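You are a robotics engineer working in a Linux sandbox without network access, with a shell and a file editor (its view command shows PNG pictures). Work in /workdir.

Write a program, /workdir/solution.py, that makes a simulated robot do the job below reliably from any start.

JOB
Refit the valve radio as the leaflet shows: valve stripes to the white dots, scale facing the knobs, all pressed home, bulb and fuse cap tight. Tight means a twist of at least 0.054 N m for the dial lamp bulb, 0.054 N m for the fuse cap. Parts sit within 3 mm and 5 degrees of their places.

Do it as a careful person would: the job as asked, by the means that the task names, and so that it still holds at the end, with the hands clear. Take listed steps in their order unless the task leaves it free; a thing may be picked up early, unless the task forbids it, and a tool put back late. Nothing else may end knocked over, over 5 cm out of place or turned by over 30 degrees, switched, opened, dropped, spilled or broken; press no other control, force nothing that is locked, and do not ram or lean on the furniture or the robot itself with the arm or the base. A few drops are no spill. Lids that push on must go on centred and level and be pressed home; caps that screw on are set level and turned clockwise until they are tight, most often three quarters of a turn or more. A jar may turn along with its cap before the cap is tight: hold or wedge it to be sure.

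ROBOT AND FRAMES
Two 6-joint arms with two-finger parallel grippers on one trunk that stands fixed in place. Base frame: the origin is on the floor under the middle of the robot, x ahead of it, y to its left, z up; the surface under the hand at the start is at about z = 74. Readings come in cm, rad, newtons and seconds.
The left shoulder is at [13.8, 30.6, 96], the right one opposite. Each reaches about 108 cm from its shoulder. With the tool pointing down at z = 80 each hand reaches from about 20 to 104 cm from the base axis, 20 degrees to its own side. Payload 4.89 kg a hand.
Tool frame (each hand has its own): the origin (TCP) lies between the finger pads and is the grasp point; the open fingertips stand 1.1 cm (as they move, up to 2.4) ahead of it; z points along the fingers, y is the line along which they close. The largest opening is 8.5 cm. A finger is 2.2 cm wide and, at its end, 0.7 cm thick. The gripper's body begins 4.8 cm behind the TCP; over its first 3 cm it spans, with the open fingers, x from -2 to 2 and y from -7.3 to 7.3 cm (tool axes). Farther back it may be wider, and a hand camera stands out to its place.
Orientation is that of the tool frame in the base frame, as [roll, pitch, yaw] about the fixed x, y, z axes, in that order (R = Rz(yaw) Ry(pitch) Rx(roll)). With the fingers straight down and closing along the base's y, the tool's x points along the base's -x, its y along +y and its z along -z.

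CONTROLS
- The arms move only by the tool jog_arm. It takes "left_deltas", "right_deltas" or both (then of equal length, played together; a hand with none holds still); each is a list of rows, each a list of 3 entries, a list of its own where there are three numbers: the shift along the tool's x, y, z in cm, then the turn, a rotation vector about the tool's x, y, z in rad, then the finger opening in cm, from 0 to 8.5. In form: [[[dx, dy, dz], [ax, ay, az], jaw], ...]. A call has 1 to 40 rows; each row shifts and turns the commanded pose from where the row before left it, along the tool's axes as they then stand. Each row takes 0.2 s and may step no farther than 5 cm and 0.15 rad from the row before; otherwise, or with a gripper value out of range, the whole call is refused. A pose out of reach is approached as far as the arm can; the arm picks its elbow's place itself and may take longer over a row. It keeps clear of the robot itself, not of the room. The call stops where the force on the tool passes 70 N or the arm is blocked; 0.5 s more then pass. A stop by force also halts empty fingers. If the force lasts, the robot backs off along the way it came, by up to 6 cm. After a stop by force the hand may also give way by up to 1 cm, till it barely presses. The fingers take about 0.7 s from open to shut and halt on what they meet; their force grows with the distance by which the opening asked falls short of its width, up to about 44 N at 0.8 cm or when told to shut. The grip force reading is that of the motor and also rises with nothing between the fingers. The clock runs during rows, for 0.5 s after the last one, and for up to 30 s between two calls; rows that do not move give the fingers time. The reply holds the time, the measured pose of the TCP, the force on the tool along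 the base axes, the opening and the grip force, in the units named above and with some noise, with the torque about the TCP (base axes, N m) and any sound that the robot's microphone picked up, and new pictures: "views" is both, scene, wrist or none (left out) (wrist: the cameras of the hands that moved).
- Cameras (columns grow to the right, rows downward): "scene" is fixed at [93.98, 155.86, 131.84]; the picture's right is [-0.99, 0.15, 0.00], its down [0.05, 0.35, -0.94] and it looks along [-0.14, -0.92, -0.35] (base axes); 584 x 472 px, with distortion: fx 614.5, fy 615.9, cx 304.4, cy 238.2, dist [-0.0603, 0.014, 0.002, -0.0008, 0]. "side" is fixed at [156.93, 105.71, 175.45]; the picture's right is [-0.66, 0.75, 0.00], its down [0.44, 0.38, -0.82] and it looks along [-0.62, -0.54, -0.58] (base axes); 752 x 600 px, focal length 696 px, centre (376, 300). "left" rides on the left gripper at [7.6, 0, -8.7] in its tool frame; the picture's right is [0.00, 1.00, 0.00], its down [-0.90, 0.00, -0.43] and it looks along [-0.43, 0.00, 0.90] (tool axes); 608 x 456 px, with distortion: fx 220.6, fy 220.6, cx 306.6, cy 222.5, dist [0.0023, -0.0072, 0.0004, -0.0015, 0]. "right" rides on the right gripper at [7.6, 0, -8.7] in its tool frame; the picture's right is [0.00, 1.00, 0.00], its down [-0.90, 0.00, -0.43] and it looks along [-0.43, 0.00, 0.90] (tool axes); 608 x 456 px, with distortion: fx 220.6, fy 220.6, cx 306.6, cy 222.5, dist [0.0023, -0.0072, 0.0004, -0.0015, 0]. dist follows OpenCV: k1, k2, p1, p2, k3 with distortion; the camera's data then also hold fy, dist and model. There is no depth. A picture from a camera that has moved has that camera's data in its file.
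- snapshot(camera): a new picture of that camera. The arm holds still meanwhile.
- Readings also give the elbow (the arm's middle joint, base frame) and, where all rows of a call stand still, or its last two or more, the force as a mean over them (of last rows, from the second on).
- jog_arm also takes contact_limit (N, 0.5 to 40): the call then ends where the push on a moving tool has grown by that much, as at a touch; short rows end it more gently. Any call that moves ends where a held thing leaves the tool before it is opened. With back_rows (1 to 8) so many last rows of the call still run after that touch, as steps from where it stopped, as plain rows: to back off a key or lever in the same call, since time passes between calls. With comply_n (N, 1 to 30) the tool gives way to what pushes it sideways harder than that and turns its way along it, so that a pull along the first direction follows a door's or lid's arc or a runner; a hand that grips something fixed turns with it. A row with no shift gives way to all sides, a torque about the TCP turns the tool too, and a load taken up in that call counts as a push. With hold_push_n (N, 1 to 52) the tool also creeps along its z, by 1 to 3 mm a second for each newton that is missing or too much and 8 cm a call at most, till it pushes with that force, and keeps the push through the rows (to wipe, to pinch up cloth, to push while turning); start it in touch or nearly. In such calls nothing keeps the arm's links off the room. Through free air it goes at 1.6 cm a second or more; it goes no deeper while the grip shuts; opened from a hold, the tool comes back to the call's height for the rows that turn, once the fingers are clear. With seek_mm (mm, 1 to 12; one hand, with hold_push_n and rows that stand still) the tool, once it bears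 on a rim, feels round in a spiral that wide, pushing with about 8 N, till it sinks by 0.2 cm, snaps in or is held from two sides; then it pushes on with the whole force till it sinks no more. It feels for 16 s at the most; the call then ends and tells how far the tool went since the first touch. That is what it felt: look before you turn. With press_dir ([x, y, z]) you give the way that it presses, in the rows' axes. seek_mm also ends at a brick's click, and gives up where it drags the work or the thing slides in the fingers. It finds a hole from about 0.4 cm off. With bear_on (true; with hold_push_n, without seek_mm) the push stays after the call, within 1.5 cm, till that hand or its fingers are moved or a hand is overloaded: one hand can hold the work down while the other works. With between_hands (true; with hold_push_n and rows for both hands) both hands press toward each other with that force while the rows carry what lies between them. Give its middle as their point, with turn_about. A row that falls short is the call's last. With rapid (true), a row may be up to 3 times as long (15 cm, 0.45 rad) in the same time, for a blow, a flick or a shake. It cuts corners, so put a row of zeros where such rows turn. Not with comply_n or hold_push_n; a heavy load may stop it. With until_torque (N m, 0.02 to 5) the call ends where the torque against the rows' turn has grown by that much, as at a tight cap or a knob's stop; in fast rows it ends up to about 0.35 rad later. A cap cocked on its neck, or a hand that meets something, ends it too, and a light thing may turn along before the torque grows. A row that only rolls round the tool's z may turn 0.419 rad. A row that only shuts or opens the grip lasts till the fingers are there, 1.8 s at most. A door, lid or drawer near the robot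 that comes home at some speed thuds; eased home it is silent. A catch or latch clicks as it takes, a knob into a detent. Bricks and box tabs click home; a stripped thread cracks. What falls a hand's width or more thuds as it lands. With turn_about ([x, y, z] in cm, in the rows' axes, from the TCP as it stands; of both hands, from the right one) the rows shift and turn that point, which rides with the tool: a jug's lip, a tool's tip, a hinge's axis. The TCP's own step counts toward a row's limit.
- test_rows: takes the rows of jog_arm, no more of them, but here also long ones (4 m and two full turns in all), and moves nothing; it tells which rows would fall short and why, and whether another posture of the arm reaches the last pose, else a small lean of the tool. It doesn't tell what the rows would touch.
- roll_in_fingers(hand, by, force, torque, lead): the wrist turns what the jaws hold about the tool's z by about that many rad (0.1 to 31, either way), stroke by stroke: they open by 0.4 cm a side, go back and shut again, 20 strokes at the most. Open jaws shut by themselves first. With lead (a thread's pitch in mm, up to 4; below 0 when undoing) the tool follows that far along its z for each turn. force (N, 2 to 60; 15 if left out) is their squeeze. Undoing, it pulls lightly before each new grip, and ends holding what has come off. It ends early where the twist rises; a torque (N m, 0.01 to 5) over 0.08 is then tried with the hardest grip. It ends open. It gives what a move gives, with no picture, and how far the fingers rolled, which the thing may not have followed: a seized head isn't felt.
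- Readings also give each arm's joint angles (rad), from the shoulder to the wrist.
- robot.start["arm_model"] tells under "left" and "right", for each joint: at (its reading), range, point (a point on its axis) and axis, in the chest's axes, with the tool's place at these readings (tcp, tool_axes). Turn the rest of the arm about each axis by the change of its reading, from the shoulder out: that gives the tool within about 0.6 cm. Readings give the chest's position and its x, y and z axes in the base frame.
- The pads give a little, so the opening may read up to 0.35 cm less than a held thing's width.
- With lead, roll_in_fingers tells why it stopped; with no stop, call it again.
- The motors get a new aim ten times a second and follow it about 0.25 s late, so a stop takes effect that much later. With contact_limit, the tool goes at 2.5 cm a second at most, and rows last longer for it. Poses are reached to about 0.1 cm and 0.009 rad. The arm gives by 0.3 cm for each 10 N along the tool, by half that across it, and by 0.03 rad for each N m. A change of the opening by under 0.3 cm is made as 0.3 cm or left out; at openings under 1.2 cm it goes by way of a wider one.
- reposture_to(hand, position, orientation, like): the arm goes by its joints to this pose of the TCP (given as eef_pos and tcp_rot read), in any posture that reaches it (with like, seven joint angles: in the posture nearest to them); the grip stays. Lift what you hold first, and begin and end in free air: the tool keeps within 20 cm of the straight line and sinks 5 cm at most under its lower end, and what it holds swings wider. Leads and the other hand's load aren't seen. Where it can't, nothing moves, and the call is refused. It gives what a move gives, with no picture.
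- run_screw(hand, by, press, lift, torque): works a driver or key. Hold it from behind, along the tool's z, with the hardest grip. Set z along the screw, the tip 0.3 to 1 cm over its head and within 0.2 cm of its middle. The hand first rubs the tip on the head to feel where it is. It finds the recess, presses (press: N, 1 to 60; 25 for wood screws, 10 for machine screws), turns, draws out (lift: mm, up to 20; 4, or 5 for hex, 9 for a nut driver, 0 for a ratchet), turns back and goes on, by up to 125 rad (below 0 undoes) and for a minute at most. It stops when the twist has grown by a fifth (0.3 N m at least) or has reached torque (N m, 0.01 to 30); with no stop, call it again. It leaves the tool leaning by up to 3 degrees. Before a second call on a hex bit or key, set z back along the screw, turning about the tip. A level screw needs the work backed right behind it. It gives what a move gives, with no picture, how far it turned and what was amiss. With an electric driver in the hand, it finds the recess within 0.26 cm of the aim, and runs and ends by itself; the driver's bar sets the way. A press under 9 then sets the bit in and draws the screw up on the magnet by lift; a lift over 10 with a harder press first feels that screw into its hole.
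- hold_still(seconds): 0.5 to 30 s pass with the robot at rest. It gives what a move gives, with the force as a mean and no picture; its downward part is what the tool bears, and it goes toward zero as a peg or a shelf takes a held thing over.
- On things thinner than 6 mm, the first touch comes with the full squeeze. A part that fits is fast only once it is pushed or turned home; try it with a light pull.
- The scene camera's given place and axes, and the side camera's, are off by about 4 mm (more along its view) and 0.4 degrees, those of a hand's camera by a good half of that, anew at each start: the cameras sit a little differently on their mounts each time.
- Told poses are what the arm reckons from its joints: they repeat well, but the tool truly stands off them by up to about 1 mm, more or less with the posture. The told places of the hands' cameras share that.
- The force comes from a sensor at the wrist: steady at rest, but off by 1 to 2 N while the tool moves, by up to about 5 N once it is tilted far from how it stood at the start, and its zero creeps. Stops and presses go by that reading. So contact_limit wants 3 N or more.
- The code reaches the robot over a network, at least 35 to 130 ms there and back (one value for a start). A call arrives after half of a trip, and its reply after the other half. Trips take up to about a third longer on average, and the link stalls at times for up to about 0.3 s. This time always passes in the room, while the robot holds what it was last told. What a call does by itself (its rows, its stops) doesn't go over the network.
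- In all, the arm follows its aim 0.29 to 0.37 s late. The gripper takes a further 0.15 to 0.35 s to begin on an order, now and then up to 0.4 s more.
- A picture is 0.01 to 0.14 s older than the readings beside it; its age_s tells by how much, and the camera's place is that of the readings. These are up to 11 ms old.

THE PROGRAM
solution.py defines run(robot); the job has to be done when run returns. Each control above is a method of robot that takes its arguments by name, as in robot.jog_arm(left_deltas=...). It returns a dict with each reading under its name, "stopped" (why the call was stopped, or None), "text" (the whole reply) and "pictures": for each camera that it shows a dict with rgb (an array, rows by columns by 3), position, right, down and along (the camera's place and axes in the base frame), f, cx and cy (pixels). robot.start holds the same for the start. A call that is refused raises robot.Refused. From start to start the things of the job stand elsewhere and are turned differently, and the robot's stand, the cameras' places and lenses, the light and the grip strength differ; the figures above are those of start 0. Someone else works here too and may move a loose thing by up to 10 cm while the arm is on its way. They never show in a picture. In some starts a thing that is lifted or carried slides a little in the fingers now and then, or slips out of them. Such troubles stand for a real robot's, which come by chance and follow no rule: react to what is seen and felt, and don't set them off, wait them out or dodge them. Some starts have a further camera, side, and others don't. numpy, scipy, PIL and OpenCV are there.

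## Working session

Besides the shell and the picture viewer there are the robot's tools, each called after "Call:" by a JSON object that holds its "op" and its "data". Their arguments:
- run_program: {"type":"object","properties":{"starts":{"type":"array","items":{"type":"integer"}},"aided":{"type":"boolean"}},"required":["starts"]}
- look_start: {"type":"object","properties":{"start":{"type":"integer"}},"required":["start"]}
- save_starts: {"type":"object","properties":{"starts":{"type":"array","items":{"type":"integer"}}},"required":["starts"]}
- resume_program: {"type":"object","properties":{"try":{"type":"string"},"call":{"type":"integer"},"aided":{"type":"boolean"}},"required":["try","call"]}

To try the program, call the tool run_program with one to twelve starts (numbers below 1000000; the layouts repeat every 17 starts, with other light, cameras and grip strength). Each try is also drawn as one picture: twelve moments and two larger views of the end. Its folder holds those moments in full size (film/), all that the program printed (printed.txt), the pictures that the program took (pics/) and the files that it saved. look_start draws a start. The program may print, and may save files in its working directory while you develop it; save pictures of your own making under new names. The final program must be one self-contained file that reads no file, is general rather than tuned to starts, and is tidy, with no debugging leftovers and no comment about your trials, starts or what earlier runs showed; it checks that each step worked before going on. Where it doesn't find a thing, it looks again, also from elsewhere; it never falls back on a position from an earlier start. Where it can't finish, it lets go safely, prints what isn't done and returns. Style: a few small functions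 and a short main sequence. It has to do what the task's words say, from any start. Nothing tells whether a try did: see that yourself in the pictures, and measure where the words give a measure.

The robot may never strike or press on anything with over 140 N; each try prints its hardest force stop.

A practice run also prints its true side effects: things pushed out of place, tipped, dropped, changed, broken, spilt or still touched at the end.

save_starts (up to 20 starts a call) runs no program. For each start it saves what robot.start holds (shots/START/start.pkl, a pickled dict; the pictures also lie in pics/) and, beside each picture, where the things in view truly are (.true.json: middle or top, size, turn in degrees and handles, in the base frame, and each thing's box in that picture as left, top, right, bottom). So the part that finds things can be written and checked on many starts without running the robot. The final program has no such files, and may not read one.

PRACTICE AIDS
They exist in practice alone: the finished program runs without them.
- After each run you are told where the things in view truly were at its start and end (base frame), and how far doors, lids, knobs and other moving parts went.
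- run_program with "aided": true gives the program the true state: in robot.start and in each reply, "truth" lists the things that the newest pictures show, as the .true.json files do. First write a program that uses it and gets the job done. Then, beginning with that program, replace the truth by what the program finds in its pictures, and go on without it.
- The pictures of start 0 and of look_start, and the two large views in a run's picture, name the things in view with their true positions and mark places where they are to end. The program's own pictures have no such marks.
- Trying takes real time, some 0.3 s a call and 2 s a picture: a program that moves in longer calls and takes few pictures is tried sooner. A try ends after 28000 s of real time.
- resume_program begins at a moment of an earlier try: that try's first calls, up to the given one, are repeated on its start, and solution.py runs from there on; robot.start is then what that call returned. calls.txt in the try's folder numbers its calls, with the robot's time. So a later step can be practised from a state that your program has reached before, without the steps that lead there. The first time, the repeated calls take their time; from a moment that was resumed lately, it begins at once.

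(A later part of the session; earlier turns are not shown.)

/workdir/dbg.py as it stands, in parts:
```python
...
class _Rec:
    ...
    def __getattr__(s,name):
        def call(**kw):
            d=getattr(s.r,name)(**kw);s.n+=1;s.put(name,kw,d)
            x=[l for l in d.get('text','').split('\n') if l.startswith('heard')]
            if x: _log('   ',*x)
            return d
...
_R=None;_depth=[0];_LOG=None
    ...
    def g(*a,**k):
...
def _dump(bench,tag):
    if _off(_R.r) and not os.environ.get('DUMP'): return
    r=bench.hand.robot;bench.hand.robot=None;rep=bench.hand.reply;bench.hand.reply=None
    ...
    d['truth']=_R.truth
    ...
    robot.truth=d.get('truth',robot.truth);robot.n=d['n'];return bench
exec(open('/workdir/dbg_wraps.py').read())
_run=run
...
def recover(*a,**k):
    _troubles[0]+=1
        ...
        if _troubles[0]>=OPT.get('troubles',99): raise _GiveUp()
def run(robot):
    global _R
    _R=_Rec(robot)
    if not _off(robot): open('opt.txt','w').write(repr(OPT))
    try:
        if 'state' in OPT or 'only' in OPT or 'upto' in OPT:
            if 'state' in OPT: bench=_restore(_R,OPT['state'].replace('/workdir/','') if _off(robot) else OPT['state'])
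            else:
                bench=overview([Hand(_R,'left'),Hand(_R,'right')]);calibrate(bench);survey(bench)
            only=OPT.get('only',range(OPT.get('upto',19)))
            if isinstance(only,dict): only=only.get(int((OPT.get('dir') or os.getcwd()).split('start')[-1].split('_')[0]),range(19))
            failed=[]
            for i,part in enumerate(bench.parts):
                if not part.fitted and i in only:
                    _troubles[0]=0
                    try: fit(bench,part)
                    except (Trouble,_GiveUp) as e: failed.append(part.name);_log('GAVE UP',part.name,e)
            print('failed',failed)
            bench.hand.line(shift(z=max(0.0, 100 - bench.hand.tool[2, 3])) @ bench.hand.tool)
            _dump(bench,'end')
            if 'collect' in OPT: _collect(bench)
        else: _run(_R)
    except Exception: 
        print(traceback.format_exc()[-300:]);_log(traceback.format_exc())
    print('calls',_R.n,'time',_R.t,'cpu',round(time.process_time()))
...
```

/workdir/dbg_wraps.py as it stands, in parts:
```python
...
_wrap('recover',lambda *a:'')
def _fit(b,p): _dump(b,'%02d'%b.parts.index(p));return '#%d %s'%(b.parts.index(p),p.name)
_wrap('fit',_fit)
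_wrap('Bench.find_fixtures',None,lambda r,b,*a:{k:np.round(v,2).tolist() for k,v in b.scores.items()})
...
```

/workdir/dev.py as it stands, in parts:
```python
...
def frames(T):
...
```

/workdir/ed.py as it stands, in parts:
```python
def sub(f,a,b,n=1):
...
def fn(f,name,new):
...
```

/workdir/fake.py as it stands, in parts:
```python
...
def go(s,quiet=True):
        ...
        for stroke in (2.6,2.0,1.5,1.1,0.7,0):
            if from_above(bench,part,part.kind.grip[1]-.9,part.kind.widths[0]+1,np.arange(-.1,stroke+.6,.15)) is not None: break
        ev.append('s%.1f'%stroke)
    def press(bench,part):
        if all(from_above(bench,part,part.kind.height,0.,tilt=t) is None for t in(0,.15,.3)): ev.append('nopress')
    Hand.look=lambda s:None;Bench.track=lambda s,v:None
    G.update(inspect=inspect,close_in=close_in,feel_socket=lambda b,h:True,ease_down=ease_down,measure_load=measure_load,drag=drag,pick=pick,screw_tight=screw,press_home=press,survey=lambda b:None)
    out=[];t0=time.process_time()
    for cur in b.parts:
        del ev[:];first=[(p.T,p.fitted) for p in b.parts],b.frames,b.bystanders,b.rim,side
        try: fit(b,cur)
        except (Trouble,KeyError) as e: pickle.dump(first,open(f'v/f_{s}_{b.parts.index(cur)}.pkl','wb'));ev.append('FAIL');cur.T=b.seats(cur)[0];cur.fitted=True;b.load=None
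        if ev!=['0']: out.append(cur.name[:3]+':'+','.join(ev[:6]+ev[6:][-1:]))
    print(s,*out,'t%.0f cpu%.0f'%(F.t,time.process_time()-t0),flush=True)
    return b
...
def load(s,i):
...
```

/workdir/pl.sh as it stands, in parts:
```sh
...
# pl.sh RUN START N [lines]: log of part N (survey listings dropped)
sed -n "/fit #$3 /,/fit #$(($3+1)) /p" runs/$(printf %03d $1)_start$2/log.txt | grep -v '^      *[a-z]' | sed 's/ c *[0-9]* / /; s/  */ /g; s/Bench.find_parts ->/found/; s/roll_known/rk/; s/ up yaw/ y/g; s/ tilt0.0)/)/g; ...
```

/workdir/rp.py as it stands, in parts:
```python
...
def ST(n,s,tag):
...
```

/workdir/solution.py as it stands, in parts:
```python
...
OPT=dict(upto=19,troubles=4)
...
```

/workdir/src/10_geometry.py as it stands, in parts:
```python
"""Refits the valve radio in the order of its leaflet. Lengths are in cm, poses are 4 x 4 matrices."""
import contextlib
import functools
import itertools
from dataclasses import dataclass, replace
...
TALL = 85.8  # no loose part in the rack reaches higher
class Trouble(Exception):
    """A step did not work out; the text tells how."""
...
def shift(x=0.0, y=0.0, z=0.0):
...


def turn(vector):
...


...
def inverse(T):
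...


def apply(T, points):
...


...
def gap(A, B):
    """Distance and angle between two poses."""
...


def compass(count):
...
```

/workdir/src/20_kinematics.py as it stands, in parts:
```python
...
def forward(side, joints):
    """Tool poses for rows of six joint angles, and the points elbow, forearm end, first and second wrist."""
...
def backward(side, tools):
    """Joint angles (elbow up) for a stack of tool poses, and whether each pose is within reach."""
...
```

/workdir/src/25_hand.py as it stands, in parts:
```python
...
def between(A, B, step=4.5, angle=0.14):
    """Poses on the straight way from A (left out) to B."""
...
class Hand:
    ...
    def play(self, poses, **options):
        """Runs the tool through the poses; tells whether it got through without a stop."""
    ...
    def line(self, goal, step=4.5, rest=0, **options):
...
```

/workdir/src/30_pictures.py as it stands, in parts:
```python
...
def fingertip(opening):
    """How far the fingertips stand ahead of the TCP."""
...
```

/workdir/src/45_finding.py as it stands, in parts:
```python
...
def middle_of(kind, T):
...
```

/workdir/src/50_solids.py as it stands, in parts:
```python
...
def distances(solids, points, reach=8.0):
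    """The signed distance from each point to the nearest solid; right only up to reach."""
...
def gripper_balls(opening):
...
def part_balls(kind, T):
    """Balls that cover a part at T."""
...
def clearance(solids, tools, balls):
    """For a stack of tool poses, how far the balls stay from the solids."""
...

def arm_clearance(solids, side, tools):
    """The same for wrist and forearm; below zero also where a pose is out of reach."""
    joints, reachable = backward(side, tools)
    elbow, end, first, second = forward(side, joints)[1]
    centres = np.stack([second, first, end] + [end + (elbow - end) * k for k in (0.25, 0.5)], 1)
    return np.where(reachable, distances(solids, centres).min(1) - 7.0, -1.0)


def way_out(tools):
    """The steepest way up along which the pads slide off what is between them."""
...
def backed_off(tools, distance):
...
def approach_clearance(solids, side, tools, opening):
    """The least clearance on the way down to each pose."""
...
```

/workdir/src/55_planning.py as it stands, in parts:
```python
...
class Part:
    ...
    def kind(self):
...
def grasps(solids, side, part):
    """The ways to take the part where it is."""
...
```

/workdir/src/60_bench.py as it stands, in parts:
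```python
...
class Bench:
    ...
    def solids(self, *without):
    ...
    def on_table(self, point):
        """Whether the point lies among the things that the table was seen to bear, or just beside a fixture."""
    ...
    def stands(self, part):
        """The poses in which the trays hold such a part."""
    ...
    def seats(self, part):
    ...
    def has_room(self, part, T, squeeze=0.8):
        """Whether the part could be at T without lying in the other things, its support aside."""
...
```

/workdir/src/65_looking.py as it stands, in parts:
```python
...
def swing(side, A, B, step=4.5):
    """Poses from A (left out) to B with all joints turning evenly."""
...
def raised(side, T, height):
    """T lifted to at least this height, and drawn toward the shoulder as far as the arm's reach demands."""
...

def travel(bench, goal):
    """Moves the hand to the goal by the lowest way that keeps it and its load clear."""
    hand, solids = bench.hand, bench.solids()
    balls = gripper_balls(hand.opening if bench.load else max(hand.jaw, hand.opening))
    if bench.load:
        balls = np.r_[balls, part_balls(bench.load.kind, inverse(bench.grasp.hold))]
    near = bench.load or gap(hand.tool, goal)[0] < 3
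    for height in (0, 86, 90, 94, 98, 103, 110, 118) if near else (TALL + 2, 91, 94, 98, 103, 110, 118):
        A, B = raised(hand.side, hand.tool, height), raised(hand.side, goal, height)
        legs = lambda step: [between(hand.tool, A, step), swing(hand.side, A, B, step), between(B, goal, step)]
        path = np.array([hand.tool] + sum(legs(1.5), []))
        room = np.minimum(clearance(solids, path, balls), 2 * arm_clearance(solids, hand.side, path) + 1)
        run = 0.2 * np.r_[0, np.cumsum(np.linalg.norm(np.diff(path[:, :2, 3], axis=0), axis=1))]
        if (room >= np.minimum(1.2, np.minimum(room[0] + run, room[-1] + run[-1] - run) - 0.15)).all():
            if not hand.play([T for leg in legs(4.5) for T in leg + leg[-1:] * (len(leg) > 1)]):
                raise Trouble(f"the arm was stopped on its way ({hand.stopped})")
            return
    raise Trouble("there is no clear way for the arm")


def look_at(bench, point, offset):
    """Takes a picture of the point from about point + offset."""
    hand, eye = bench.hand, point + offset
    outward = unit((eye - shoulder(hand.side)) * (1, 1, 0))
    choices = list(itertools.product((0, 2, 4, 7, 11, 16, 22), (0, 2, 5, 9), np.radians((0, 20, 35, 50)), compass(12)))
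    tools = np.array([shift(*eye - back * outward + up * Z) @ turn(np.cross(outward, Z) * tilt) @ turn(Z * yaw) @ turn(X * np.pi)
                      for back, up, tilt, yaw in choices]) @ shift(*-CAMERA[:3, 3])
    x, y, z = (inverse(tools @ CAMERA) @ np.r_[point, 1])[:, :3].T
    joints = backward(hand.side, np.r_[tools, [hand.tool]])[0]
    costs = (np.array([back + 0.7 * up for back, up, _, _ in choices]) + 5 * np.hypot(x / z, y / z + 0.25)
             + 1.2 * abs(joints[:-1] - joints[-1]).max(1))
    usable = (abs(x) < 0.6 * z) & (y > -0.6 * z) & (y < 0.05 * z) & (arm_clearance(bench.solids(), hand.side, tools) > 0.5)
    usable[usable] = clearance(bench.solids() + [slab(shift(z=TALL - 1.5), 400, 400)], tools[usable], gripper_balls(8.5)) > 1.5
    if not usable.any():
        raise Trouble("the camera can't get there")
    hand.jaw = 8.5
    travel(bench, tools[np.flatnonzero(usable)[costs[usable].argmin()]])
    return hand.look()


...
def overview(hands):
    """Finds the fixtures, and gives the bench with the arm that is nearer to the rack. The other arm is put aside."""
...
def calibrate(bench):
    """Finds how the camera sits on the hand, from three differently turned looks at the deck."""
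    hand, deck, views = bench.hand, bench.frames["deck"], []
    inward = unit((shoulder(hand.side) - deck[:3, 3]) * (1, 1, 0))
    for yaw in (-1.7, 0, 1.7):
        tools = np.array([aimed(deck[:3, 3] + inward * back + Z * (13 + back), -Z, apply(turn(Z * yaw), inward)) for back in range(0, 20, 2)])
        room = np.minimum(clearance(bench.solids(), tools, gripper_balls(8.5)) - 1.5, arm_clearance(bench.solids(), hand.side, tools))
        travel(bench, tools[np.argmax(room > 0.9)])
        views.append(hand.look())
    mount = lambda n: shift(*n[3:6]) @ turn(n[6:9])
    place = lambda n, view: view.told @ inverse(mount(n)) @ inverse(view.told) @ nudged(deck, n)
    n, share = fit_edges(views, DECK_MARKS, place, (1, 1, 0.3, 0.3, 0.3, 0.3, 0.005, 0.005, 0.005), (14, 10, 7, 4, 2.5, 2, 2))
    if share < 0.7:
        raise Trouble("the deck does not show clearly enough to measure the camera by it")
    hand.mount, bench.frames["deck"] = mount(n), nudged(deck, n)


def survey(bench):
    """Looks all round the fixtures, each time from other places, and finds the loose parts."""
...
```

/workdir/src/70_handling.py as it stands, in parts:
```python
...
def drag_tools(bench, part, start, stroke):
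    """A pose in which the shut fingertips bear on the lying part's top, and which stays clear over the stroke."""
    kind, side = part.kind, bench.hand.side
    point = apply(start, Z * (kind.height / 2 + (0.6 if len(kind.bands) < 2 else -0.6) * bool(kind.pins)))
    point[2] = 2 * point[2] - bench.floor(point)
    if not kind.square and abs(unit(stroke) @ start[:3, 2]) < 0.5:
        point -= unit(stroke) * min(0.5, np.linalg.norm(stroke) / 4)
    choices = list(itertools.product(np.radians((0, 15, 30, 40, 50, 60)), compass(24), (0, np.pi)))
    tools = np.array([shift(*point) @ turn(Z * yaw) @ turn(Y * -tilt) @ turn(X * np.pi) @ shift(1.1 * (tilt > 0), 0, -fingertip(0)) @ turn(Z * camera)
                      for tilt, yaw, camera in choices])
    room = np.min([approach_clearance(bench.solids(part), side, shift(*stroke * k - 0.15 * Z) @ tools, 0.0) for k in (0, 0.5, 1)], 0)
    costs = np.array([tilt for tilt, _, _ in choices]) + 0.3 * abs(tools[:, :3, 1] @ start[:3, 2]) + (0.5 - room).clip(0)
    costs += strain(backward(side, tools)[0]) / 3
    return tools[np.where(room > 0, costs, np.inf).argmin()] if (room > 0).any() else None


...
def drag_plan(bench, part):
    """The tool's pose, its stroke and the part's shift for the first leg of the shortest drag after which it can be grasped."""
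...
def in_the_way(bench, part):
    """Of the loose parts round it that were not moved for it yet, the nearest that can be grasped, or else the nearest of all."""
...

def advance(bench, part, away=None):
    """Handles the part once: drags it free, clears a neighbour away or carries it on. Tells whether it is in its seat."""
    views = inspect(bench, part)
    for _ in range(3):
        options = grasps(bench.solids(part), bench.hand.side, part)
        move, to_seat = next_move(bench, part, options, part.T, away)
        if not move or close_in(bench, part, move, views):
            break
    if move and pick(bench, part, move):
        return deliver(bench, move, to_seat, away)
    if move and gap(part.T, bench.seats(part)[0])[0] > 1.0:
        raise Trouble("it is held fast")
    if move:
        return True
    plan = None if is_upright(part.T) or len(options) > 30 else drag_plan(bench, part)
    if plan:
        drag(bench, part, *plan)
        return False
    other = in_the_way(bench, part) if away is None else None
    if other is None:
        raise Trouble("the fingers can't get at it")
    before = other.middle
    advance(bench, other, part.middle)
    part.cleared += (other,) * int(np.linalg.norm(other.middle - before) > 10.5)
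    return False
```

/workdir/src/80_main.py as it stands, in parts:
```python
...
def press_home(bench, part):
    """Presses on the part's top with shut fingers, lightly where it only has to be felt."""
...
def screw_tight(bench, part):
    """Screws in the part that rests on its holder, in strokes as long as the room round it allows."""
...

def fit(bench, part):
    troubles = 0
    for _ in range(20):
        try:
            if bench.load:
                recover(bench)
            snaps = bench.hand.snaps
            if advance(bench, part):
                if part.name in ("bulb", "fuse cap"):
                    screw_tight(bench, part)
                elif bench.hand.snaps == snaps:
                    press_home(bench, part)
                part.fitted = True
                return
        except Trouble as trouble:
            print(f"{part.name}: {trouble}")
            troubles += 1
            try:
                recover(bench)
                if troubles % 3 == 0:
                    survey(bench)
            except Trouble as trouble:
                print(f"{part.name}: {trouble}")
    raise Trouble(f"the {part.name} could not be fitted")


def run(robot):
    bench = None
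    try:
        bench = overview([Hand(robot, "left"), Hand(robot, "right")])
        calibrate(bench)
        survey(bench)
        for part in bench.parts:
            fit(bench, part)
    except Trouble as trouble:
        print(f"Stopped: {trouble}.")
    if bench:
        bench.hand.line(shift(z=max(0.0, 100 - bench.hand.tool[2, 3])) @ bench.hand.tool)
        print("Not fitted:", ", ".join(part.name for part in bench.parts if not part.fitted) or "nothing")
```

```bash
cd /workdir && cat > q1.py <<'E'
from fake import *
b,p=load(14,14);r=drag_plan(b,p);tool=r[0];print(tool.round(2));S=b.solids();hand=b.hand
for goal in (shift(z=3)@tool,backed_off(tool,6)):
  for h in (88,94,103):
    B=raised(1,goal,h);path=np.array([B]+between(B,goal,1.5));print(h,B[:3,3],clearance(S,path,gripper_balls(0)),arm_clearance(S,1,path).min())
for q in b.parts:
    if q.fitted: q.T=None
print(len(grasps(b.solids(p),1,p)))
b,p=load(5,14);print(P(p.T))
for off in [(0,-1.5),(0,-3),(-1.5,-1.5),(-3,-2),(-5,-2),(-8,-2),(1.5,0)]:
    T=shift(*off)@p.T;o=grasps(b.solids(p),-1,replace(p,T=T));print(off,b.on_table(middle_of(p.kind,T)),b.has_room(p,T,.3),len(o),[g.slack for g in o][:5],drag_tools(b,p,p.T,np.r_[off,0]) is not None)
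E
python q1.py 2>&1 | tail -25
```

```text
   0    0s c  1 drag_plan -> (array([-1.06, -1.06,  0.  ]), array([-1.06, -1.06,  0.  ]))
[[-0.5   0.87 -0.   96.6 ]
 [ 0.87  0.5  -0.   31.55]
 [ 0.   -0.   -1.   78.42]
 [ 0.    0.    0.    1.  ]]
88 [95.62 31.66 88.  ] [2.53 2.02 1.54 1.4  1.35 1.41] 1.0
94 [94.72 31.76 94.  ] [2.8  2.8  2.77 2.35 2.47 2.21 1.58 1.45 1.34 1.41] 1.0
103 [ 90.17  32.29 103.  ] [2.8  2.8  2.8  2.8  2.8  2.8  2.8  2.8  2.47 1.48 1.16 1.51 1.62 1.05 1.17 1.2  1.41] 1.0
88 [96.06 31.61 88.  ] [2.8  2.4  1.97 1.83] 1.0
94 [93.74 31.88 94.  ] [2.8  2.8  2.33 2.01 2.29 2.33 1.83 1.83] 1.0
103 [ 91.06  32.19 103.  ] [2.8  2.8  2.8  2.8  2.8  2.8  2.8  2.8  2.46 2.05 2.23 2.4  1.84 1.83] 1.0
5
(111.51 -45.88 75.00 ax-108 el0)
(0, -1.5) True True 0 [] False
(0, -3) True True 0 [] False
(-1.5, -1.5) True True 0 [] False
(-3, -2) True True 0 [] False
(-5, -2) True True 0 [] False
(-8, -2) True True 0 [] False
(1.5, 0) True True 0 [] False
```

```bash
cd /workdir && cat > q1.py <<'E'
from fake import *
import os
def test(b,p):
    o=grasps(b.solids(p),b.hand.side,p);print(P(p.T),len(o));r=drag_plan(b,p)
b,p=load(5,14)
for q in b.parts:
    if q.fitted: q.T=None
test(b,p)
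n=sorted(int(f.split('_n')[-1][:-4]) for f in glob.glob('runs/031_start56/state_n*'))
for k in n:
    run,b=ST(31,56,'n%d'%k)
    if b.parts[13].fitted and not b.parts[14].fitted: break
p=b.parts[14];test(b,p)
for q in b.parts:
    if q.fitted: q.T=None
test(b,p)
b,p=load(14,14);r=drag_plan(b,p);Hand.look=lambda s:None;look_at(b,p.middle,Z*18);print(b.hand.tool.round(2));S=b.solids();goal=shift(z=3)@r[0];hand=b.hand
for height in (88,91,98,110):
        A, B = raised(hand.side, hand.tool, height), raised(hand.side, goal, height)
        legs = lambda step: [between(hand.tool, A, step), swing(hand.side, A, B, step), between(B, goal, step)]
        path = np.array([hand.tool] + sum(legs(1.5), []))
        print(height,clearance(S,path,gripper_balls(8.5))[::3].round(1), arm_clearance(S, 1, path).min())
E
python q1.py 2>&1 | tail -25
```

```text
(111.51 -45.88 75.00 ax-108 el0) 0
   0    0s c  7 drag_plan -> None
(111.48 -45.82 75.00 ax-107 el0) 0
1099    0s c 21 drag_plan -> None
(111.48 -45.82 75.00 ax-107 el0) 0
1099    0s c 30 drag_plan -> None
   0    0s c 30 drag_plan -> (array([-1.06, -1.06,  0.  ]), array([-1.06, -1.06,  0.  ]))
[[ 0.  -1.   0.  96. ]
 [-1.  -0.  -0.  39.1]
 [ 0.  -0.  -1.  89.3]
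 [ 0.   0.   0.   1. ]]
88 [2.8 2.8 2.8 2.8 2.8 2.8 2.8 2.8 2.8 2.8 2.8 2.8 2.8 2.8 2.8 2.6 2.3 2.  1.7 1.5 1.2 0.7] 1.0
91 [2.8 2.8 2.8 2.8 2.8 2.8 2.8 2.8 2.8 2.8 2.8 2.8 2.8 2.8 2.8 2.8 2.8 2.8 2.8 2.8 2.8 1.2 0.7] 1.0
98 [2.8 2.8 2.8 2.8 2.8 2.8 2.8 2.8 2.8 2.8 2.8 2.8 2.8 2.8 2.8 2.8 2.8 2.8 2.8 2.8 2.8 2.8 2.8 2.8 1.7 1.2 0.9] 1.0
110 [2.8 2.8 2.8 2.8 2.8 2.8 2.8 2.8 2.8 2.8 2.8 2.8 2.8 2.8 2.8 2.8 2.8 2.8 2.8 2.8 2.8 2.8 2.8 2.8 2.8 2.8 2.8 2.8 2.8 2.8 1.1 0.6] 1.0
```

```bash
cd /workdir && cat > q1.py <<'E'
from fake import *
b,p=load(5,14)
for empty in (0,1):
  for q in b.parts:
    if q.fitted and empty: q.T=None
  S=b.solids(p);kind=p.kind;point=apply(p.T,Z*(kind.height/2+.6));point[2]=76
  for tilt in (30,40,45,50,55,60):
    choices = list(itertools.product([np.radians(tilt)], compass(24), (0, np.pi)))
    tools = np.array([shift(*point) @ turn(Z * yaw) @ turn(Y * -tilt) @ turn(X * np.pi) @ shift(1.1 * (tilt > 0), 0, -fingertip(0)) @ turn(Z * camera) for tilt, yaw, camera in choices])
    j,ok=backward(-1,tools);e,end,f,s=forward(-1,j)[1]
    for i in np.flatnonzero(ok): print(empty,tilt,np.degrees(choices[i][1:]).round(),'bend%.2f'%j[i,2],'hand%.1f'%clearance(S,tools[i:i+1],gripper_balls(0))[0],distances(S,np.array([s[i],f[i],end[i]])),s[i],f[i],end[i])
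E
python q1.py 2>&1 | tail -42
```

```text
0 60 [330.   0.] bend0.37 hand0.4 [ 6.16 -0.39  3.31] [ 91.33 -36.82  90.26] [ 86.   -36.3   81.82] [ 84.7  -49.64  81.82]
0 60 [330. 180.] bend0.37 hand-3.2 [ 6.16 -0.39  3.31] [ 91.33 -36.82  90.26] [ 86.   -36.3   81.82] [ 84.7  -49.64  81.82]
0 60 [345. 180.] bend0.58 hand-3.2 [ 4.8  -1.91  3.57] [ 89.08 -42.25  90.26] [ 84.13 -41.42  81.61] [ 81.93 -54.64  81.61]
1 40 [0. 0.] bend0.39 hand0.4 [8.   7.14 4.51] [ 94.55 -48.07  97.1 ] [ 87.   -46.38  90.76] [ 84.08 -59.46  90.76]
1 40 [  0. 180.] bend0.39 hand0.4 [8.   7.14 4.51] [ 94.55 -48.07  97.1 ] [ 87.   -46.38  90.76] [ 84.08 -59.46  90.76]
1 40 [15.  0.] bend0.31 hand0.4 [8.   8.   1.71] [ 95.1  -52.28  97.1 ] [ 87.29 -50.16  91.23] [ 83.78 -63.1   91.23]
1 40 [ 15. 180.] bend0.31 hand0.4 [8.   8.   1.71] [ 95.1  -52.28  97.1 ] [ 87.29 -50.16  91.23] [ 83.78 -63.1   91.23]
1 40 [345. 180.] bend0.33 hand0.5 [8.   6.99 7.58] [ 95.1  -43.86  97.1 ] [ 87.54 -42.55  90.69] [ 85.25 -55.75  90.69]
1 45 [0. 0.] bend0.50 hand0.3 [8.   5.05 3.28] [ 92.77 -48.07  95.6 ] [ 85.79 -46.48  88.62] [ 82.81 -59.54  88.62]
1 45 [  0. 180.] bend0.50 hand0.3 [8.   5.05 3.28] [ 92.77 -48.07  95.6 ] [ 85.79 -46.48  88.62] [ 82.81 -59.54  88.62]
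1 45 [15.  0.] bend0.44 hand0.4 [8.   7.57 0.14] [ 93.39 -52.74  95.6 ] [ 86.09 -50.68  89.08] [ 82.45 -63.58  89.08]
1 45 [ 15. 180.] bend0.44 hand0.4 [8.   7.57 0.14] [ 93.39 -52.74  95.6 ] [ 86.09 -50.68  89.08] [ 82.45 -63.58  89.08]
1 45 [30.  0.] bend0.18 hand0.6 [ 8.    8.   -1.09] [ 95.19 -57.1   95.6 ] [ 87.29 -54.51  90.05] [ 83.12 -67.24  90.05]
1 45 [ 30. 180.] bend0.18 hand0.6 [ 8.    8.   -1.09] [ 95.19 -57.1   95.6 ] [ 87.29 -54.51  90.05] [ 83.12 -67.24  90.05]
1 45 [330.   0.] bend0.23 hand0.7 [8.   5.17 8.  ] [ 95.19 -39.05  95.6 ] [ 87.88 -38.18  88.84] [ 86.3  -51.49  88.84]
1 45 [330. 180.] bend0.23 hand0.6 [8.   5.17 8.  ] [ 95.19 -39.05  95.6 ] [ 87.88 -38.18  88.84] [ 86.3  -51.49  88.84]
1 45 [345. 180.] bend0.45 hand0.5 [8.   4.85 6.7 ] [ 93.39 -43.4   95.6 ] [ 86.4  -42.2   88.55] [ 84.14 -55.41  88.55]
1 50 [0. 0.] bend0.57 hand0.3 [8.   2.95 1.97] [ 91.13 -48.07  93.95] [ 84.78 -46.59  86.38] [ 81.74 -59.64  86.38]
1 50 [  0. 180.] bend0.57 hand0.2 [8.   2.95 1.97] [ 91.13 -48.07  93.95] [ 84.78 -46.59  86.38] [ 81.74 -59.64  86.38]
1 50 [15.  0.] bend0.51 hand0.4 [ 8.    6.62 -1.49] [ 91.8  -53.17  93.95] [ 85.08 -51.2   86.82] [ 81.31 -64.06  86.82]
1 50 [ 15. 180.] bend0.51 hand0.4 [ 8.    6.62 -1.49] [ 91.8  -53.17  93.95] [ 85.08 -51.2   86.82] [ 81.31 -64.06  86.82]
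1 50 [30.  0.] bend0.31 hand0.6 [7.55 6.33 0.81] [ 93.77 -57.92  93.95] [ 86.32 -55.36  87.79] [ 81.98 -68.04  87.79]
1 50 [ 30. 180.] bend0.31 hand0.6 [7.55 6.33 0.81] [ 93.77 -57.92  93.95] [ 86.32 -55.36  87.79] [ 81.98 -68.04  87.79]
1 50 [330.   0.] bend0.33 hand0.6 [8.   3.15 6.16] [ 93.77 -38.23  93.95] [ 87.06 -37.49  86.58] [ 85.58 -50.8   86.58]
1 50 [330. 180.] bend0.33 hand-0.7 [8.   3.15 6.16] [ 93.77 -38.23  93.95] [ 87.06 -37.49  86.58] [ 85.58 -50.8   86.58]
1 50 [345. 180.] bend0.52 hand-0.7 [8.   2.61 5.73] [ 91.8  -42.98  93.95] [ 85.45 -41.9   86.31] [ 83.21 -55.11  86.31]
1 55 [  0. 180.] bend0.62 hand-0.5 [8.   1.42 0.6 ] [ 89.64 -48.07  92.17] [ 83.96 -46.72  84.05] [ 80.87 -59.76  84.05]
1 55 [15.  0.] bend0.55 hand0.4 [ 8.    6.4  -0.32] [ 90.36 -53.55  92.17] [ 84.28 -51.71  84.45] [ 80.39 -64.53  84.45]
1 55 [ 15. 180.] bend0.55 hand0.4 [ 8.    6.4  -0.32] [ 90.36 -53.55  92.17] [ 84.28 -51.71  84.45] [ 80.39 -64.53  84.45]
1 55 [30.  0.] bend0.36 hand0.7 [5.95 4.32 2.76] [ 92.48 -58.66  92.17] [ 85.57 -56.19  85.38] [ 81.06 -68.81  85.38]
1 55 [ 30. 180.] bend0.36 hand0.5 [5.95 4.32 2.76] [ 92.48 -58.66  92.17] [ 85.57 -56.19  85.38] [ 81.06 -68.81  85.38]
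1 55 [330.   0.] bend0.37 hand0.5 [8.   1.98 4.86] [ 92.48 -37.48  92.17] [ 86.43 -36.86  84.24] [ 85.05 -50.19  84.24]
1 55 [330. 180.] bend0.37 hand-1.9 [8.   1.98 4.86] [ 92.48 -37.48  92.17] [ 86.43 -36.86  84.24] [ 85.05 -50.19  84.24]
1 55 [345. 180.] bend0.56 hand-1.9 [8.   0.29 4.69] [ 90.36 -42.59  92.17] [ 84.69 -41.64  83.99] [ 82.47 -54.85  83.99]
1 60 [  0. 180.] bend0.63 hand-0.8 [ 7.1   1.52 -0.82] [ 88.31 -48.07  90.26] [ 83.35 -46.87  81.67] [ 80.21 -59.9   81.67]
1 60 [15.  0.] bend0.56 hand0.4 [8.   5.34 1.41] [ 89.08 -53.9   90.26] [ 83.7  -52.22  82.01] [ 79.7  -65.01  82.01]
1 60 [ 15. 180.] bend0.56 hand-0.8 [8.   5.34 1.41] [ 89.08 -53.9   90.26] [ 83.7  -52.22  82.01] [ 79.7  -65.01  82.01]
1 60 [30.  0.] bend0.36 hand-0.3 [4.35 2.27 4.77] [ 91.33 -59.32  90.26] [ 85.04 -56.99  82.85] [ 80.38 -69.56  82.85]
1 60 [ 30. 180.] bend0.36 hand-0.8 [4.35 2.27 4.77] [ 91.33 -59.32  90.26] [ 85.04 -56.99  82.85] [ 80.38 -69.56  82.85]
1 60 [330.   0.] bend0.37 hand0.4 [7.47 2.46 3.57] [ 91.33 -36.82  90.26] [ 86.   -36.3   81.82] [ 84.7  -49.64  81.82]
1 60 [330. 180.] bend0.37 hand-3.2 [7.47 2.46 3.57] [ 91.33 -36.82  90.26] [ 86.   -36.3   81.82] [ 84.7  -49.64  81.82]
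1 60 [345. 180.] bend0.58 hand-3.2 [ 6.61 -1.91  3.57] [ 89.08 -42.25  90.26] [ 84.13 -41.42  81.61] [ 81.93 -54.64  81.61]
```

```bash
cd /workdir && cat > e6.py <<'E'
from ed import *
fn('50','arm_clearance','''def arm_clearance(solids, side, tools):
    """The same for wrist and forearm; below zero also where a pose is out of reach."""
    joints, reachable = backward(side, tools)
    elbow, end, first, second = forward(side, joints)[1]
    links = ((elbow, end, (0.5, 0.75, 0.88)), (end, first, (-0.2, 0.2, 0.6, 1.0)), (first, second, (-0.15, 0.5, 1.1)),
             (second, tools[:, :3, 3], (-0.1,)))
    centres = np.stack([A + (B - A) * k for A, B, shares in links for k in shares], 1)
    return np.where(reachable, distances(solids, centres).min(1) - 5.5, -1.0)
''')
fn('65','travel','''def travel(bench, goal):
    """Moves the hand to the goal by the lowest way that leaves it and its load some room, or else by the roomiest."""
    hand, solids, ways = bench.hand, bench.solids(), []
    balls = gripper_balls(hand.opening if bench.load else hand.jaw)
    if bench.load:
        balls = np.r_[balls, part_balls(bench.load.kind, inverse(bench.grasp.hold))]
    near = bench.load or gap(hand.tool, goal)[0] < 3
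    for height in (0, 86, 90, 94, 98, 103, 110, 118) if near else (TALL + 2, 91, 94, 98, 103, 110, 118):
        A, B = raised(hand.side, hand.tool, height), raised(hand.side, goal, height)
        legs = lambda step: [between(hand.tool, A, step), swing(hand.side, A, B, step), between(B, goal, step)]
        path = np.array([hand.tool] + sum(legs(1.5), []))
        room = np.minimum(clearance(solids, path, balls), arm_clearance(solids, hand.side, path))
        run = 0.2 * np.r_[0, np.cumsum(np.linalg.norm(np.diff(path[:, :2, 3], axis=0), axis=1))]
        lack = (np.minimum(1.2, np.minimum(room[0] + run, room[-1] + run[-1] - run) - 0.15) - room).max()
        if lack <= 0 or room.min() > 0:
            ways.append((lack, [T for leg in legs(4.5) for T in leg + leg[-1:] * (len(leg) > 1)]))
        if lack <= 0:
            break
    if not ways:
        raise Trouble("there is no clear way for the arm")
    if not hand.play(min(ways, key=lambda way: way[0])[1]):
        raise Trouble(f"the arm was stopped on its way ({hand.stopped})")
''')
sub('65','(arm_clearance(bench.solids(), hand.side, tools) > 0.5)','(arm_clearance(bench.solids(), hand.side, tools) > 1.5)')
sub('65','room = np.minimum(clearance(bench.solids(), tools, gripper_balls(8.5)) - 1.5, arm_clearance(bench.solids(), hand.side, tools))\n        travel(bench, tools[np.argmax(room > 0.9)])',
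 'room = np.minimum(clearance(bench.solids(), tools, gripper_balls(8.5)), arm_clearance(bench.solids(), hand.side, tools))\n        travel(bench, tools[np.argmax(room > 2.4)])')
sub('70','def advance(bench, part, away=None):','def advance(bench, part, away=None, clearing=True):')
sub('70','other = in_the_way(bench, part) if away is None else None','other = in_the_way(bench, part) if clearing else None')
sub('70','advance(bench, other, part.middle)','advance(bench, other, part.middle, clearing=False)')
sub('10','import contextlib\n','import contextlib\nimport copy\n')
fn('80','fit','''def fit(bench, part):
    """Takes the part a step toward its place; tells whether it is fast there."""
    snaps = bench.hand.snaps
    if advance(bench, part):
        if part.name in ("bulb", "fuse cap"):
            screw_tight(bench, part)
        elif bench.hand.snaps == snaps:
            press_home(bench, part)
        part.fitted = True
    return part.fitted


def at_its_turn(bench, part):
    """The bench with the parts that go in before this one in their seats, and no other loose ones."""
    later = copy.copy(bench)
    later.parts = [replace(other, T=bench.seats(other)[0]) for other in bench.parts[:bench.parts.index(part)]] + [part]
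    return later


def stays_in_reach(bench, part):
    options = grasps(at_its_turn(bench, part).solids(part), bench.hand.side, part)
    return any(grasp.slack > 0.3 for grasp in options)


def bring_out(bench, part):
    """Takes the part a step away from where the fitted parts would bar the arm; tells whether it is out of there."""
    advance(bench, part, away=part.middle)
    return stays_in_reach(bench, part)


def persist(step, bench, part, tries):
    """Repeats the step till it tells that it is done, and recovers from what goes wrong in it."""
    troubles = 0
    for _ in range(tries):
        try:
            if bench.load:
                recover(bench)
            if step(bench, part):
                return True
        except Trouble as trouble:
            print(f"{part.name}: {trouble}")
            troubles += 1
            with contextlib.suppress(Trouble):
                recover(bench)
                if troubles % 3 == 0:
                    survey(bench)
    return False


def refit_radio(bench):
    calibrate(bench)
    survey(bench)
    for part in bench.parts[1:]:
        if part.T is not None and not stays_in_reach(bench, part) and not drag_plan(at_its_turn(bench, part), part):
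            persist(bring_out, bench, part, 10)
    for part in bench.parts:
        if not persist(fit, bench, part, 20):
            raise Trouble(f"the {part.name} could not be fitted")
''')
fn('80','run','''def run(robot):
    bench = None
    try:
        bench = overview([Hand(robot, "left"), Hand(robot, "right")])
        refit_radio(bench)
    except Trouble as trouble:
        print(f"Stopped: {trouble}.")
    if bench:
        bench.hand.line(shift(z=max(0.0, 100 - bench.hand.tool[2, 3])) @ bench.hand.tool)
        print("Not fitted:", ", ".join(part.name for part in bench.parts if not part.fitted) or "nothing")
''')
# harness
sub('dbg.py','''            failed=[]
''','''            failed=[]
            if 'state' not in OPT:
                for part in bench.parts[1:]:
                    if part.T is not None and not stays_in_reach(bench, part) and not drag_plan(at_its_turn(bench, part), part):
                        with contextlib.suppress(_GiveUp): persist(bring_out, bench, part, 10)
''')
sub('dbg.py','''                    try: fit(bench,part)
''','''                    try:
                        if _R.t>OPT.get('until',1e9) or not persist(fit,bench,part,20): raise Trouble('gave up')
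''')
sub('dbg.py',"        def call(**kw):\n","        def call(**kw):\n            if s.t>OPT.get('until',1e9)+200: raise SystemError('out of time')\n")
sub('dbg_wraps.py',"def _fit(b,p): _dump(b,'%02d'%b.parts.index(p));return '#%d %s'%(b.parts.index(p),p.name)\n_wrap('fit',_fit)","def _fit(f,b,p,n): _dump(b,'%02d'%b.parts.index(p));return '%s #%d %s'%(f.__name__,b.parts.index(p),p.name)\n_wrap('persist',_fit)")
sub('fake.py','''    for cur in b.parts:
        del ev[:]''','''    for cur in b.parts[1:]:
        if not stays_in_reach(b,cur) and not drag_plan(at_its_turn(b,cur),cur):
            del ev[:]
            try: persist(bring_out,b,cur,10)
            except KeyError: ev.append('FAIL')
            out.append('EARLY-'+cur.name[:3]+':'+','.join(ev))
    for cur in b.parts:
        del ev[:]''')
sub('fake.py','try: fit(b,cur)\n','try: assert persist(fit,b,cur,20)\n')
sub('fake.py','except (Trouble,KeyError)','except (Trouble,KeyError,AssertionError)')
E
python e6.py; python fake.py 5 2>&1 | tail -5 & python fake.py 14 2>&1 | tail -5; wait
```

```text
14 aer:30 coi:30 coi:90,30 cap:30,0 bul:60,s1.5 det:30,0 out:drag2,drag10,130,50,0 rec:60,0 mix:60,0 amp:90,30,0 plu:drag2,90,30 fus:0,s2.6 t659 cpu60
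5 EARLY-plu:!an't get at it,!an't get at it,FAIL aer:40 sca:15 coi:60 coi:75,30 cap:50,15 bul:scr0,75,60,s1.5 det:60,15 out:60,0 rec:130,30,0 mix:60,15 amp:drag2,75,50,15 scr:15 plu:!an't get at it,!an't get at it,FAIL fus:0,s2.0 kno:15 t639 cpu132
```

```bash
cd /workdir && cat > q1.py <<'E'
from fake import *
b,p=load(5,14)
for q in b.parts:
    if q is not p: q.T=None
S=b.solids(p);kind=p.kind;point=apply(p.T,Z*(kind.height/2+.6));point[2]=76
for tilt in (35,40,45):
    choices = list(itertools.product([np.radians(tilt)], compass(48), (0, np.pi)))
    tools = np.array([shift(*point) @ turn(Z * yaw) @ turn(Y * -tilt) @ turn(X * np.pi) @ shift(1.1 * (tilt > 0), 0, -fingertip(0)) @ turn(Z * camera) for tilt, yaw, camera in choices])
    j,ok=backward(-1,tools)
    for i in np.flatnonzero(ok): print(tilt,np.degrees(choices[i][1:]).round(),'bend%.2f'%j[i,2],[(arm_clearance(S,-1,shift(*d)@tools[i:i+1])[0].round(1),approach_clearance(S,-1,shift(*d)@tools[i:i+1],0)[0].round(1)) for d in((0,0,-.15),(0,-1.5,-.15),(-5,-2,-.15),(-10,-2,-.15))].__repr__().replace('np.float64',''))
for off in [(0,-1.5),(0,-3),(-1.5,-1.5),(-3,-2),(-5,-2),(-8,-2),(-12,-2),(-16,-2),(0,-5),(-5,-5),(-10,-5)]:
    T=shift(*off)@p.T;o=grasps(b.solids(p),-1,replace(p,T=T));print(off,b.on_table(middle_of(p.kind,T)),b.has_room(p,T,.3),len(o),[g.slack for g in o][:5],drag_tools(b,p,p.T,np.r_[off,0]) is not None)
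print(P(b.frames['leaflet']),P(b.frames['rack']))
E
python q1.py 2>&1 | tail -42
```

```text
35 [  0. 180.] bend0.15 [(np.float32(-2.1), np.float32(-2.1)), (np.float32(-3.2), np.float32(-3.2)), (np.float32(-3.4), np.float32(-3.4)), (np.float32(-3.2), np.float32(-3.2))]
35 [352. 180.] bend0.12 [(np.float32(-0.8), np.float32(-0.8)), (np.float32(-1.0), np.float32(-1.0)), (np.float32(-2.1), np.float32(-2.1)), (np.float32(-2.0), np.float32(-2.0))]
40 [0. 0.] bend0.39 [(np.float32(-3.3), np.float32(-3.3)), (np.float32(-4.4), np.float32(-4.4)), (np.float32(-4.6), np.float32(-4.6)), (np.float32(-4.4), np.float32(-4.4))]
40 [  0. 180.] bend0.39 [(np.float32(-3.3), np.float32(-3.3)), (np.float32(-4.4), np.float32(-4.4)), (np.float32(-4.6), np.float32(-4.6)), (np.float32(-4.4), np.float32(-4.4))]
40 [7. 0.] bend0.37 [(np.float32(-4.7), np.float32(-4.7)), (np.float32(-5.8), np.float32(-5.8)), (np.float32(-6.0), np.float32(-6.0)), (np.float32(-5.8), np.float32(-5.8))]
40 [  7. 180.] bend0.37 [(np.float32(-4.7), np.float32(-4.7)), (np.float32(-5.8), np.float32(-5.8)), (np.float32(-6.0), np.float32(-6.0)), (np.float32(-5.8), np.float32(-5.8))]
40 [15.  0.] bend0.31 [(np.float32(-6.0), np.float32(-6.0)), (np.float32(-7.1), np.float32(-7.1)), (np.float32(-7.2), np.float32(-7.2)), (np.float32(-7.0), np.float32(-7.0))]
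40 [ 15. 180.] bend0.31 [(np.float32(-6.0), np.float32(-6.0)), (np.float32(-7.1), np.float32(-7.1)), (np.float32(-7.2), np.float32(-7.2)), (np.float32(-7.0), np.float32(-7.0))]
40 [22.  0.] bend0.18 [(np.float32(-7.2), np.float32(-7.2)), (np.float32(-6.2), np.float32(-6.2)), (np.float32(-6.1), np.float32(-6.1)), (np.float32(-6.4), np.float32(-6.4))]
40 [ 22. 180.] bend0.18 [(np.float32(-7.2), np.float32(-7.2)), (np.float32(-6.2), np.float32(-6.2)), (np.float32(-6.1), np.float32(-6.1)), (np.float32(-6.4), np.float32(-6.4))]
40 [338.   0.] bend0.22 [(np.float32(0.5), np.float32(0.5)), (np.float32(0.2), np.float32(0.2)), (np.float32(-0.1), np.float32(-0.1)), (np.float32(0.0), np.float32(0.0))]
40 [338. 180.] bend0.22 [(np.float32(0.5), np.float32(0.5)), (np.float32(0.2), np.float32(0.2)), (np.float32(-0.1), np.float32(-0.1)), (np.float32(0.0), np.float32(-3.0))]
40 [345. 180.] bend0.33 [(np.float32(-0.2), np.float32(-0.2)), (np.float32(-1.3), np.float32(-1.3)), (np.float32(-1.6), np.float32(-1.6)), (np.float32(-1.5), np.float32(-1.5))]
40 [352. 180.] bend0.38 [(np.float32(-1.8), np.float32(-1.8)), (np.float32(-2.9), np.float32(-2.9)), (np.float32(-3.1), np.float32(-3.1)), (np.float32(-3.0), np.float32(-3.0))]
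45 [0. 0.] bend0.50 [(np.float32(-4.5), np.float32(-4.5)), (np.float32(-5.6), np.float32(-5.6)), (np.float32(-5.8), np.float32(-5.8)), (np.float32(-5.6), np.float32(-5.6))]
45 [  0. 180.] bend0.50 [(np.float32(-4.5), np.float32(-4.5)), (np.float32(-5.6), np.float32(-5.6)), (np.float32(-5.8), np.float32(-5.8)), (np.float32(-5.6), np.float32(-5.6))]
45 [7. 0.] bend0.49 [(np.float32(-6.1), np.float32(-6.1)), (np.float32(-7.2), np.float32(-7.2)), (np.float32(-7.1), np.float32(-7.1)), (np.float32(-7.2), np.float32(-7.2))]
45 [  7. 180.] bend0.49 [(np.float32(-6.1), np.float32(-6.1)), (np.float32(-7.2), np.float32(-7.2)), (np.float32(-7.1), np.float32(-7.1)), (np.float32(-7.2), np.float32(-7.2))]
45 [15.  0.] bend0.44 [(np.float32(-6.9), np.float32(-6.9)), (np.float32(-5.8), np.float32(-5.8)), (np.float32(-5.7), np.float32(-5.7)), (np.float32(-5.9), np.float32(-5.9))]
45 [ 15. 180.] bend0.44 [(np.float32(-6.9), np.float32(-6.9)), (np.float32(-5.8), np.float32(-5.8)), (np.float32(-5.7), np.float32(-5.7)), (np.float32(-5.9), np.float32(-5.9))]
45 [22.  0.] bend0.35 [(np.float32(-5.5), np.float32(-5.7)), (np.float32(-6.1), np.float32(-6.7)), (np.float32(-5.9), np.float32(-6.8)), (np.float32(-5.6), np.float32(-6.6))]
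45 [ 22. 180.] bend0.35 [(np.float32(-5.5), np.float32(-5.7)), (np.float32(-6.1), np.float32(-6.7)), (np.float32(-5.9), np.float32(-6.8)), (np.float32(-5.6), np.float32(-6.6))]
45 [30.  0.] bend0.18 [(np.float32(-6.3), np.float32(-6.9)), (np.float32(-7.1), np.float32(-7.1)), (np.float32(-7.0), np.float32(-7.0)), (np.float32(-6.7), np.float32(-6.9))]
45 [ 30. 180.] bend0.18 [(np.float32(-6.3), np.float32(-6.9)), (np.float32(-7.1), np.float32(-7.1)), (np.float32(-7.0), np.float32(-7.0)), (np.float32(-6.7), np.float32(-6.9))]
45 [330.   0.] bend0.23 [(np.float32(-1.5), np.float32(-1.5)), (np.float32(-1.6), np.float32(-1.6)), (np.float32(-1.6), np.float32(-1.6)), (np.float32(0.3), np.float32(0.3))]
45 [330. 180.] bend0.23 [(np.float32(-1.5), np.float32(-1.5)), (np.float32(-1.6), np.float32(-1.6)), (np.float32(-1.6), np.float32(-1.6)), (np.float32(0.3), np.float32(-2.5))]
45 [338.   0.] bend0.37 [(np.float32(-1.8), np.float32(-1.8)), (np.float32(-1.8), np.float32(-1.8)), (np.float32(-1.6), np.float32(-1.6)), (np.float32(-0.7), np.float32(-0.7))]
45 [338. 180.] bend0.37 [(np.float32(-1.8), np.float32(-1.8)), (np.float32(-1.8), np.float32(-1.8)), (np.float32(-1.6), np.float32(-1.6)), (np.float32(-0.7), np.float32(-0.7))]
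45 [345. 180.] bend0.45 [(np.float32(-1.9), np.float32(-1.9)), (np.float32(-2.2), np.float32(-2.2)), (np.float32(-2.5), np.float32(-2.5)), (np.float32(-2.4), np.float32(-2.4))]
45 [352. 180.] bend0.49 [(np.float32(-2.8), np.float32(-2.8)), (np.float32(-3.9), np.float32(-3.9)), (np.float32(-4.2), np.float32(-4.2)), (np.float32(-4.0), np.float32(-4.0))]
(0, -1.5) True True 0 [] False
(0, -3) True True 0 [] False
(-1.5, -1.5) True True 0 [] False
(-3, -2) True True 0 [] False
(-5, -2) True True 0 [] False
(-8, -2) True True 0 [] False
(-12, -2) True True 0 [] False
(-16, -2) True True 31 [0.7, 0.7, 0.7, 0.7, 0.7] False
(0, -5) True True 0 [] False
(-5, -5) True True 0 [] False
(-10, -5) True True 0 [] False
(72.26 -54.54 74.00 up yaw180 tilt0.0) (102.02 -31.13 76.40 up yaw178 tilt0.0)
```

```bash
cd /workdir && python - <<'E'
from ed import *
sub('50','.min(1) - 5.5, -1.0)','.min(1) - 5.1, -1.0)')
sub('70','np.radians((0, 15, 30, 40, 50, 60)), compass(24), (0, np.pi)','np.radians((0, 15, 30, 40, 50, 60)), compass(48), (0, np.pi)')
E
python fake.py 5v 2>&1 | grep -B1 -A22 'bring_out' | cut -c1-200 | head -50
```

```text
   0    0s c 18 drag_plan -> None
   0    0s c 18 persist bring_out #14 plug
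   1    5s c 18   next_move -> 0 options; None seat=True
   1    5s c 23   drag_plan -> None
   1    5s c 23   in_the_way -> aerial
   2    7s c 23   next_move -> 183 options; None seat=True
   2    7s c 23   !!  plug: the fingers can't get at it
   2    7s c 23   recover 
   5   10s c 23   next_move -> 0 options; None seat=True
   5   10s c 28   drag_plan -> None
   5   10s c 28   in_the_way -> aerial
   6   12s c 29   next_move -> 183 options; None seat=True
   6   12s c 29   !!  plug: the fingers can't get at it
   6   12s c 29   recover 
   9   15s c 29   next_move -> 0 options; None seat=True
   9   15s c 34   drag_plan -> None
   9   15s c 34   in_the_way -> aerial
  10   16s c 34   next_move -> 183 options; None seat=True
  10   16s c 34   !!  plug: the fingers can't get at it
  10   16s c 34   recover 
  13   20s c 34   next_move -> 0 options; None seat=True
  13   20s c 39   drag_plan -> None
  13   20s c 39   in_the_way -> aerial
  14   21s c 40   next_move -> 183 options; None seat=True
```

```bash
cd /workdir && cat > q1.py <<'E'
from fake import *
b,p=load(5,14)
kind=p.kind
for name in ('fitted','none','rack'):
  if name=='none':
    for q in b.parts:
      if q is not p: q.T=None
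  if name=='rack': b.parts[0].T=b.stands(b.parts[0])[0]
  S=b.solids(p)
  for off in [(0,0),(0,-1.5),(-3,-2),(-6,-2),(-10,-2),(-14,-2)]:
   out=[]
   for near in (0,.9):
    point=apply(p.T,Z*(kind.height/2+.6))+(*off,0)-near*X;point[2]=75.85
    choices = list(itertools.product(np.radians(np.arange(0,62,2.)), compass(96), (0, np.pi)))
    tools = np.array([shift(*point) @ turn(Z * yaw) @ turn(Y * -tilt) @ turn(X * np.pi) @ shift(1.1 * (tilt > 0), 0, -fingertip(0)) @ turn(Z * camera) for tilt, yaw, camera in choices])
    r=arm_clearance(S,-1,tools);r[r==-1]=-9;r[approach_clearance(S,-1,tools,0)<np.minimum(r,.05)-.01]=-9;i=r.argmax();out.append(f'{r[i]:.1f} {np.degrees(choices[i]).round()} n{(r>0).sum()}')
   print(name,off,out)
E
python q1.py 2>&1 | tail -42
```

```text
fitted (0, 0) ['-0.2 [ 36. 345. 180.] n0', '0.6 [ 34. 341. 180.] n4']
fitted (0, -1.5) ['-1.0 [ 38. 341. 180.] n0', '0.2 [ 34. 341. 180.] n1']
fitted (-3, -2) ['2.3 [ 30. 330.   0.] n42', '2.9 [ 28. 326.   0.] n79']
fitted (-6, -2) ['2.9 [ 22. 326.   0.] n173', '2.9 [ 20. 322.   0.] n221']
fitted (-10, -2) ['2.9 [ 12. 319.   0.] n401', '2.9 [ 10. 311.   0.] n467']
fitted (-14, -2) ['2.9 [  4. 236.   0.] n1199', '2.9 [  4. 184.   0.] n1249']
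none (0, 0) ['1.2 [ 38. 341. 180.] n14', '2.7 [ 36. 334.   0.] n39']
none (0, -1.5) ['1.0 [ 40. 334.   0.] n7', '1.9 [ 38. 330.   0.] n28']
none (-3, -2) ['2.9 [ 32. 326.   0.] n95', '2.9 [ 28. 326.   0.] n137']
none (-6, -2) ['2.9 [ 22. 326.   0.] n254', '2.9 [ 20. 322.   0.] n311']
none (-10, -2) ['2.9 [ 12. 319.   0.] n516', '2.9 [ 10. 311.   0.] n586']
none (-14, -2) ['2.9 [  4. 236.   0.] n1340', '2.9 [  4. 184.   0.] n1430']
rack (0, 0) ['-0.2 [ 38. 349. 180.] n0', '-0.2 [ 38. 349. 180.] n0']
rack (0, -1.5) ['-0.5 [ 42. 341. 180.] n0', '-0.3 [ 44. 322.   0.] n0']
rack (-3, -2) ['0.9 [ 40. 334.   0.] n14', '2.2 [ 36. 330.   0.] n45']
rack (-6, -2) ['2.9 [ 22. 326.   0.] n173', '2.9 [ 20. 322.   0.] n248']
rack (-10, -2) ['2.9 [ 12. 319.   0.] n516', '2.9 [ 10. 311.   0.] n586']
rack (-14, -2) ['2.9 [  4. 236.   0.] n1340', '2.9 [  4. 184.   0.] n1430']
```

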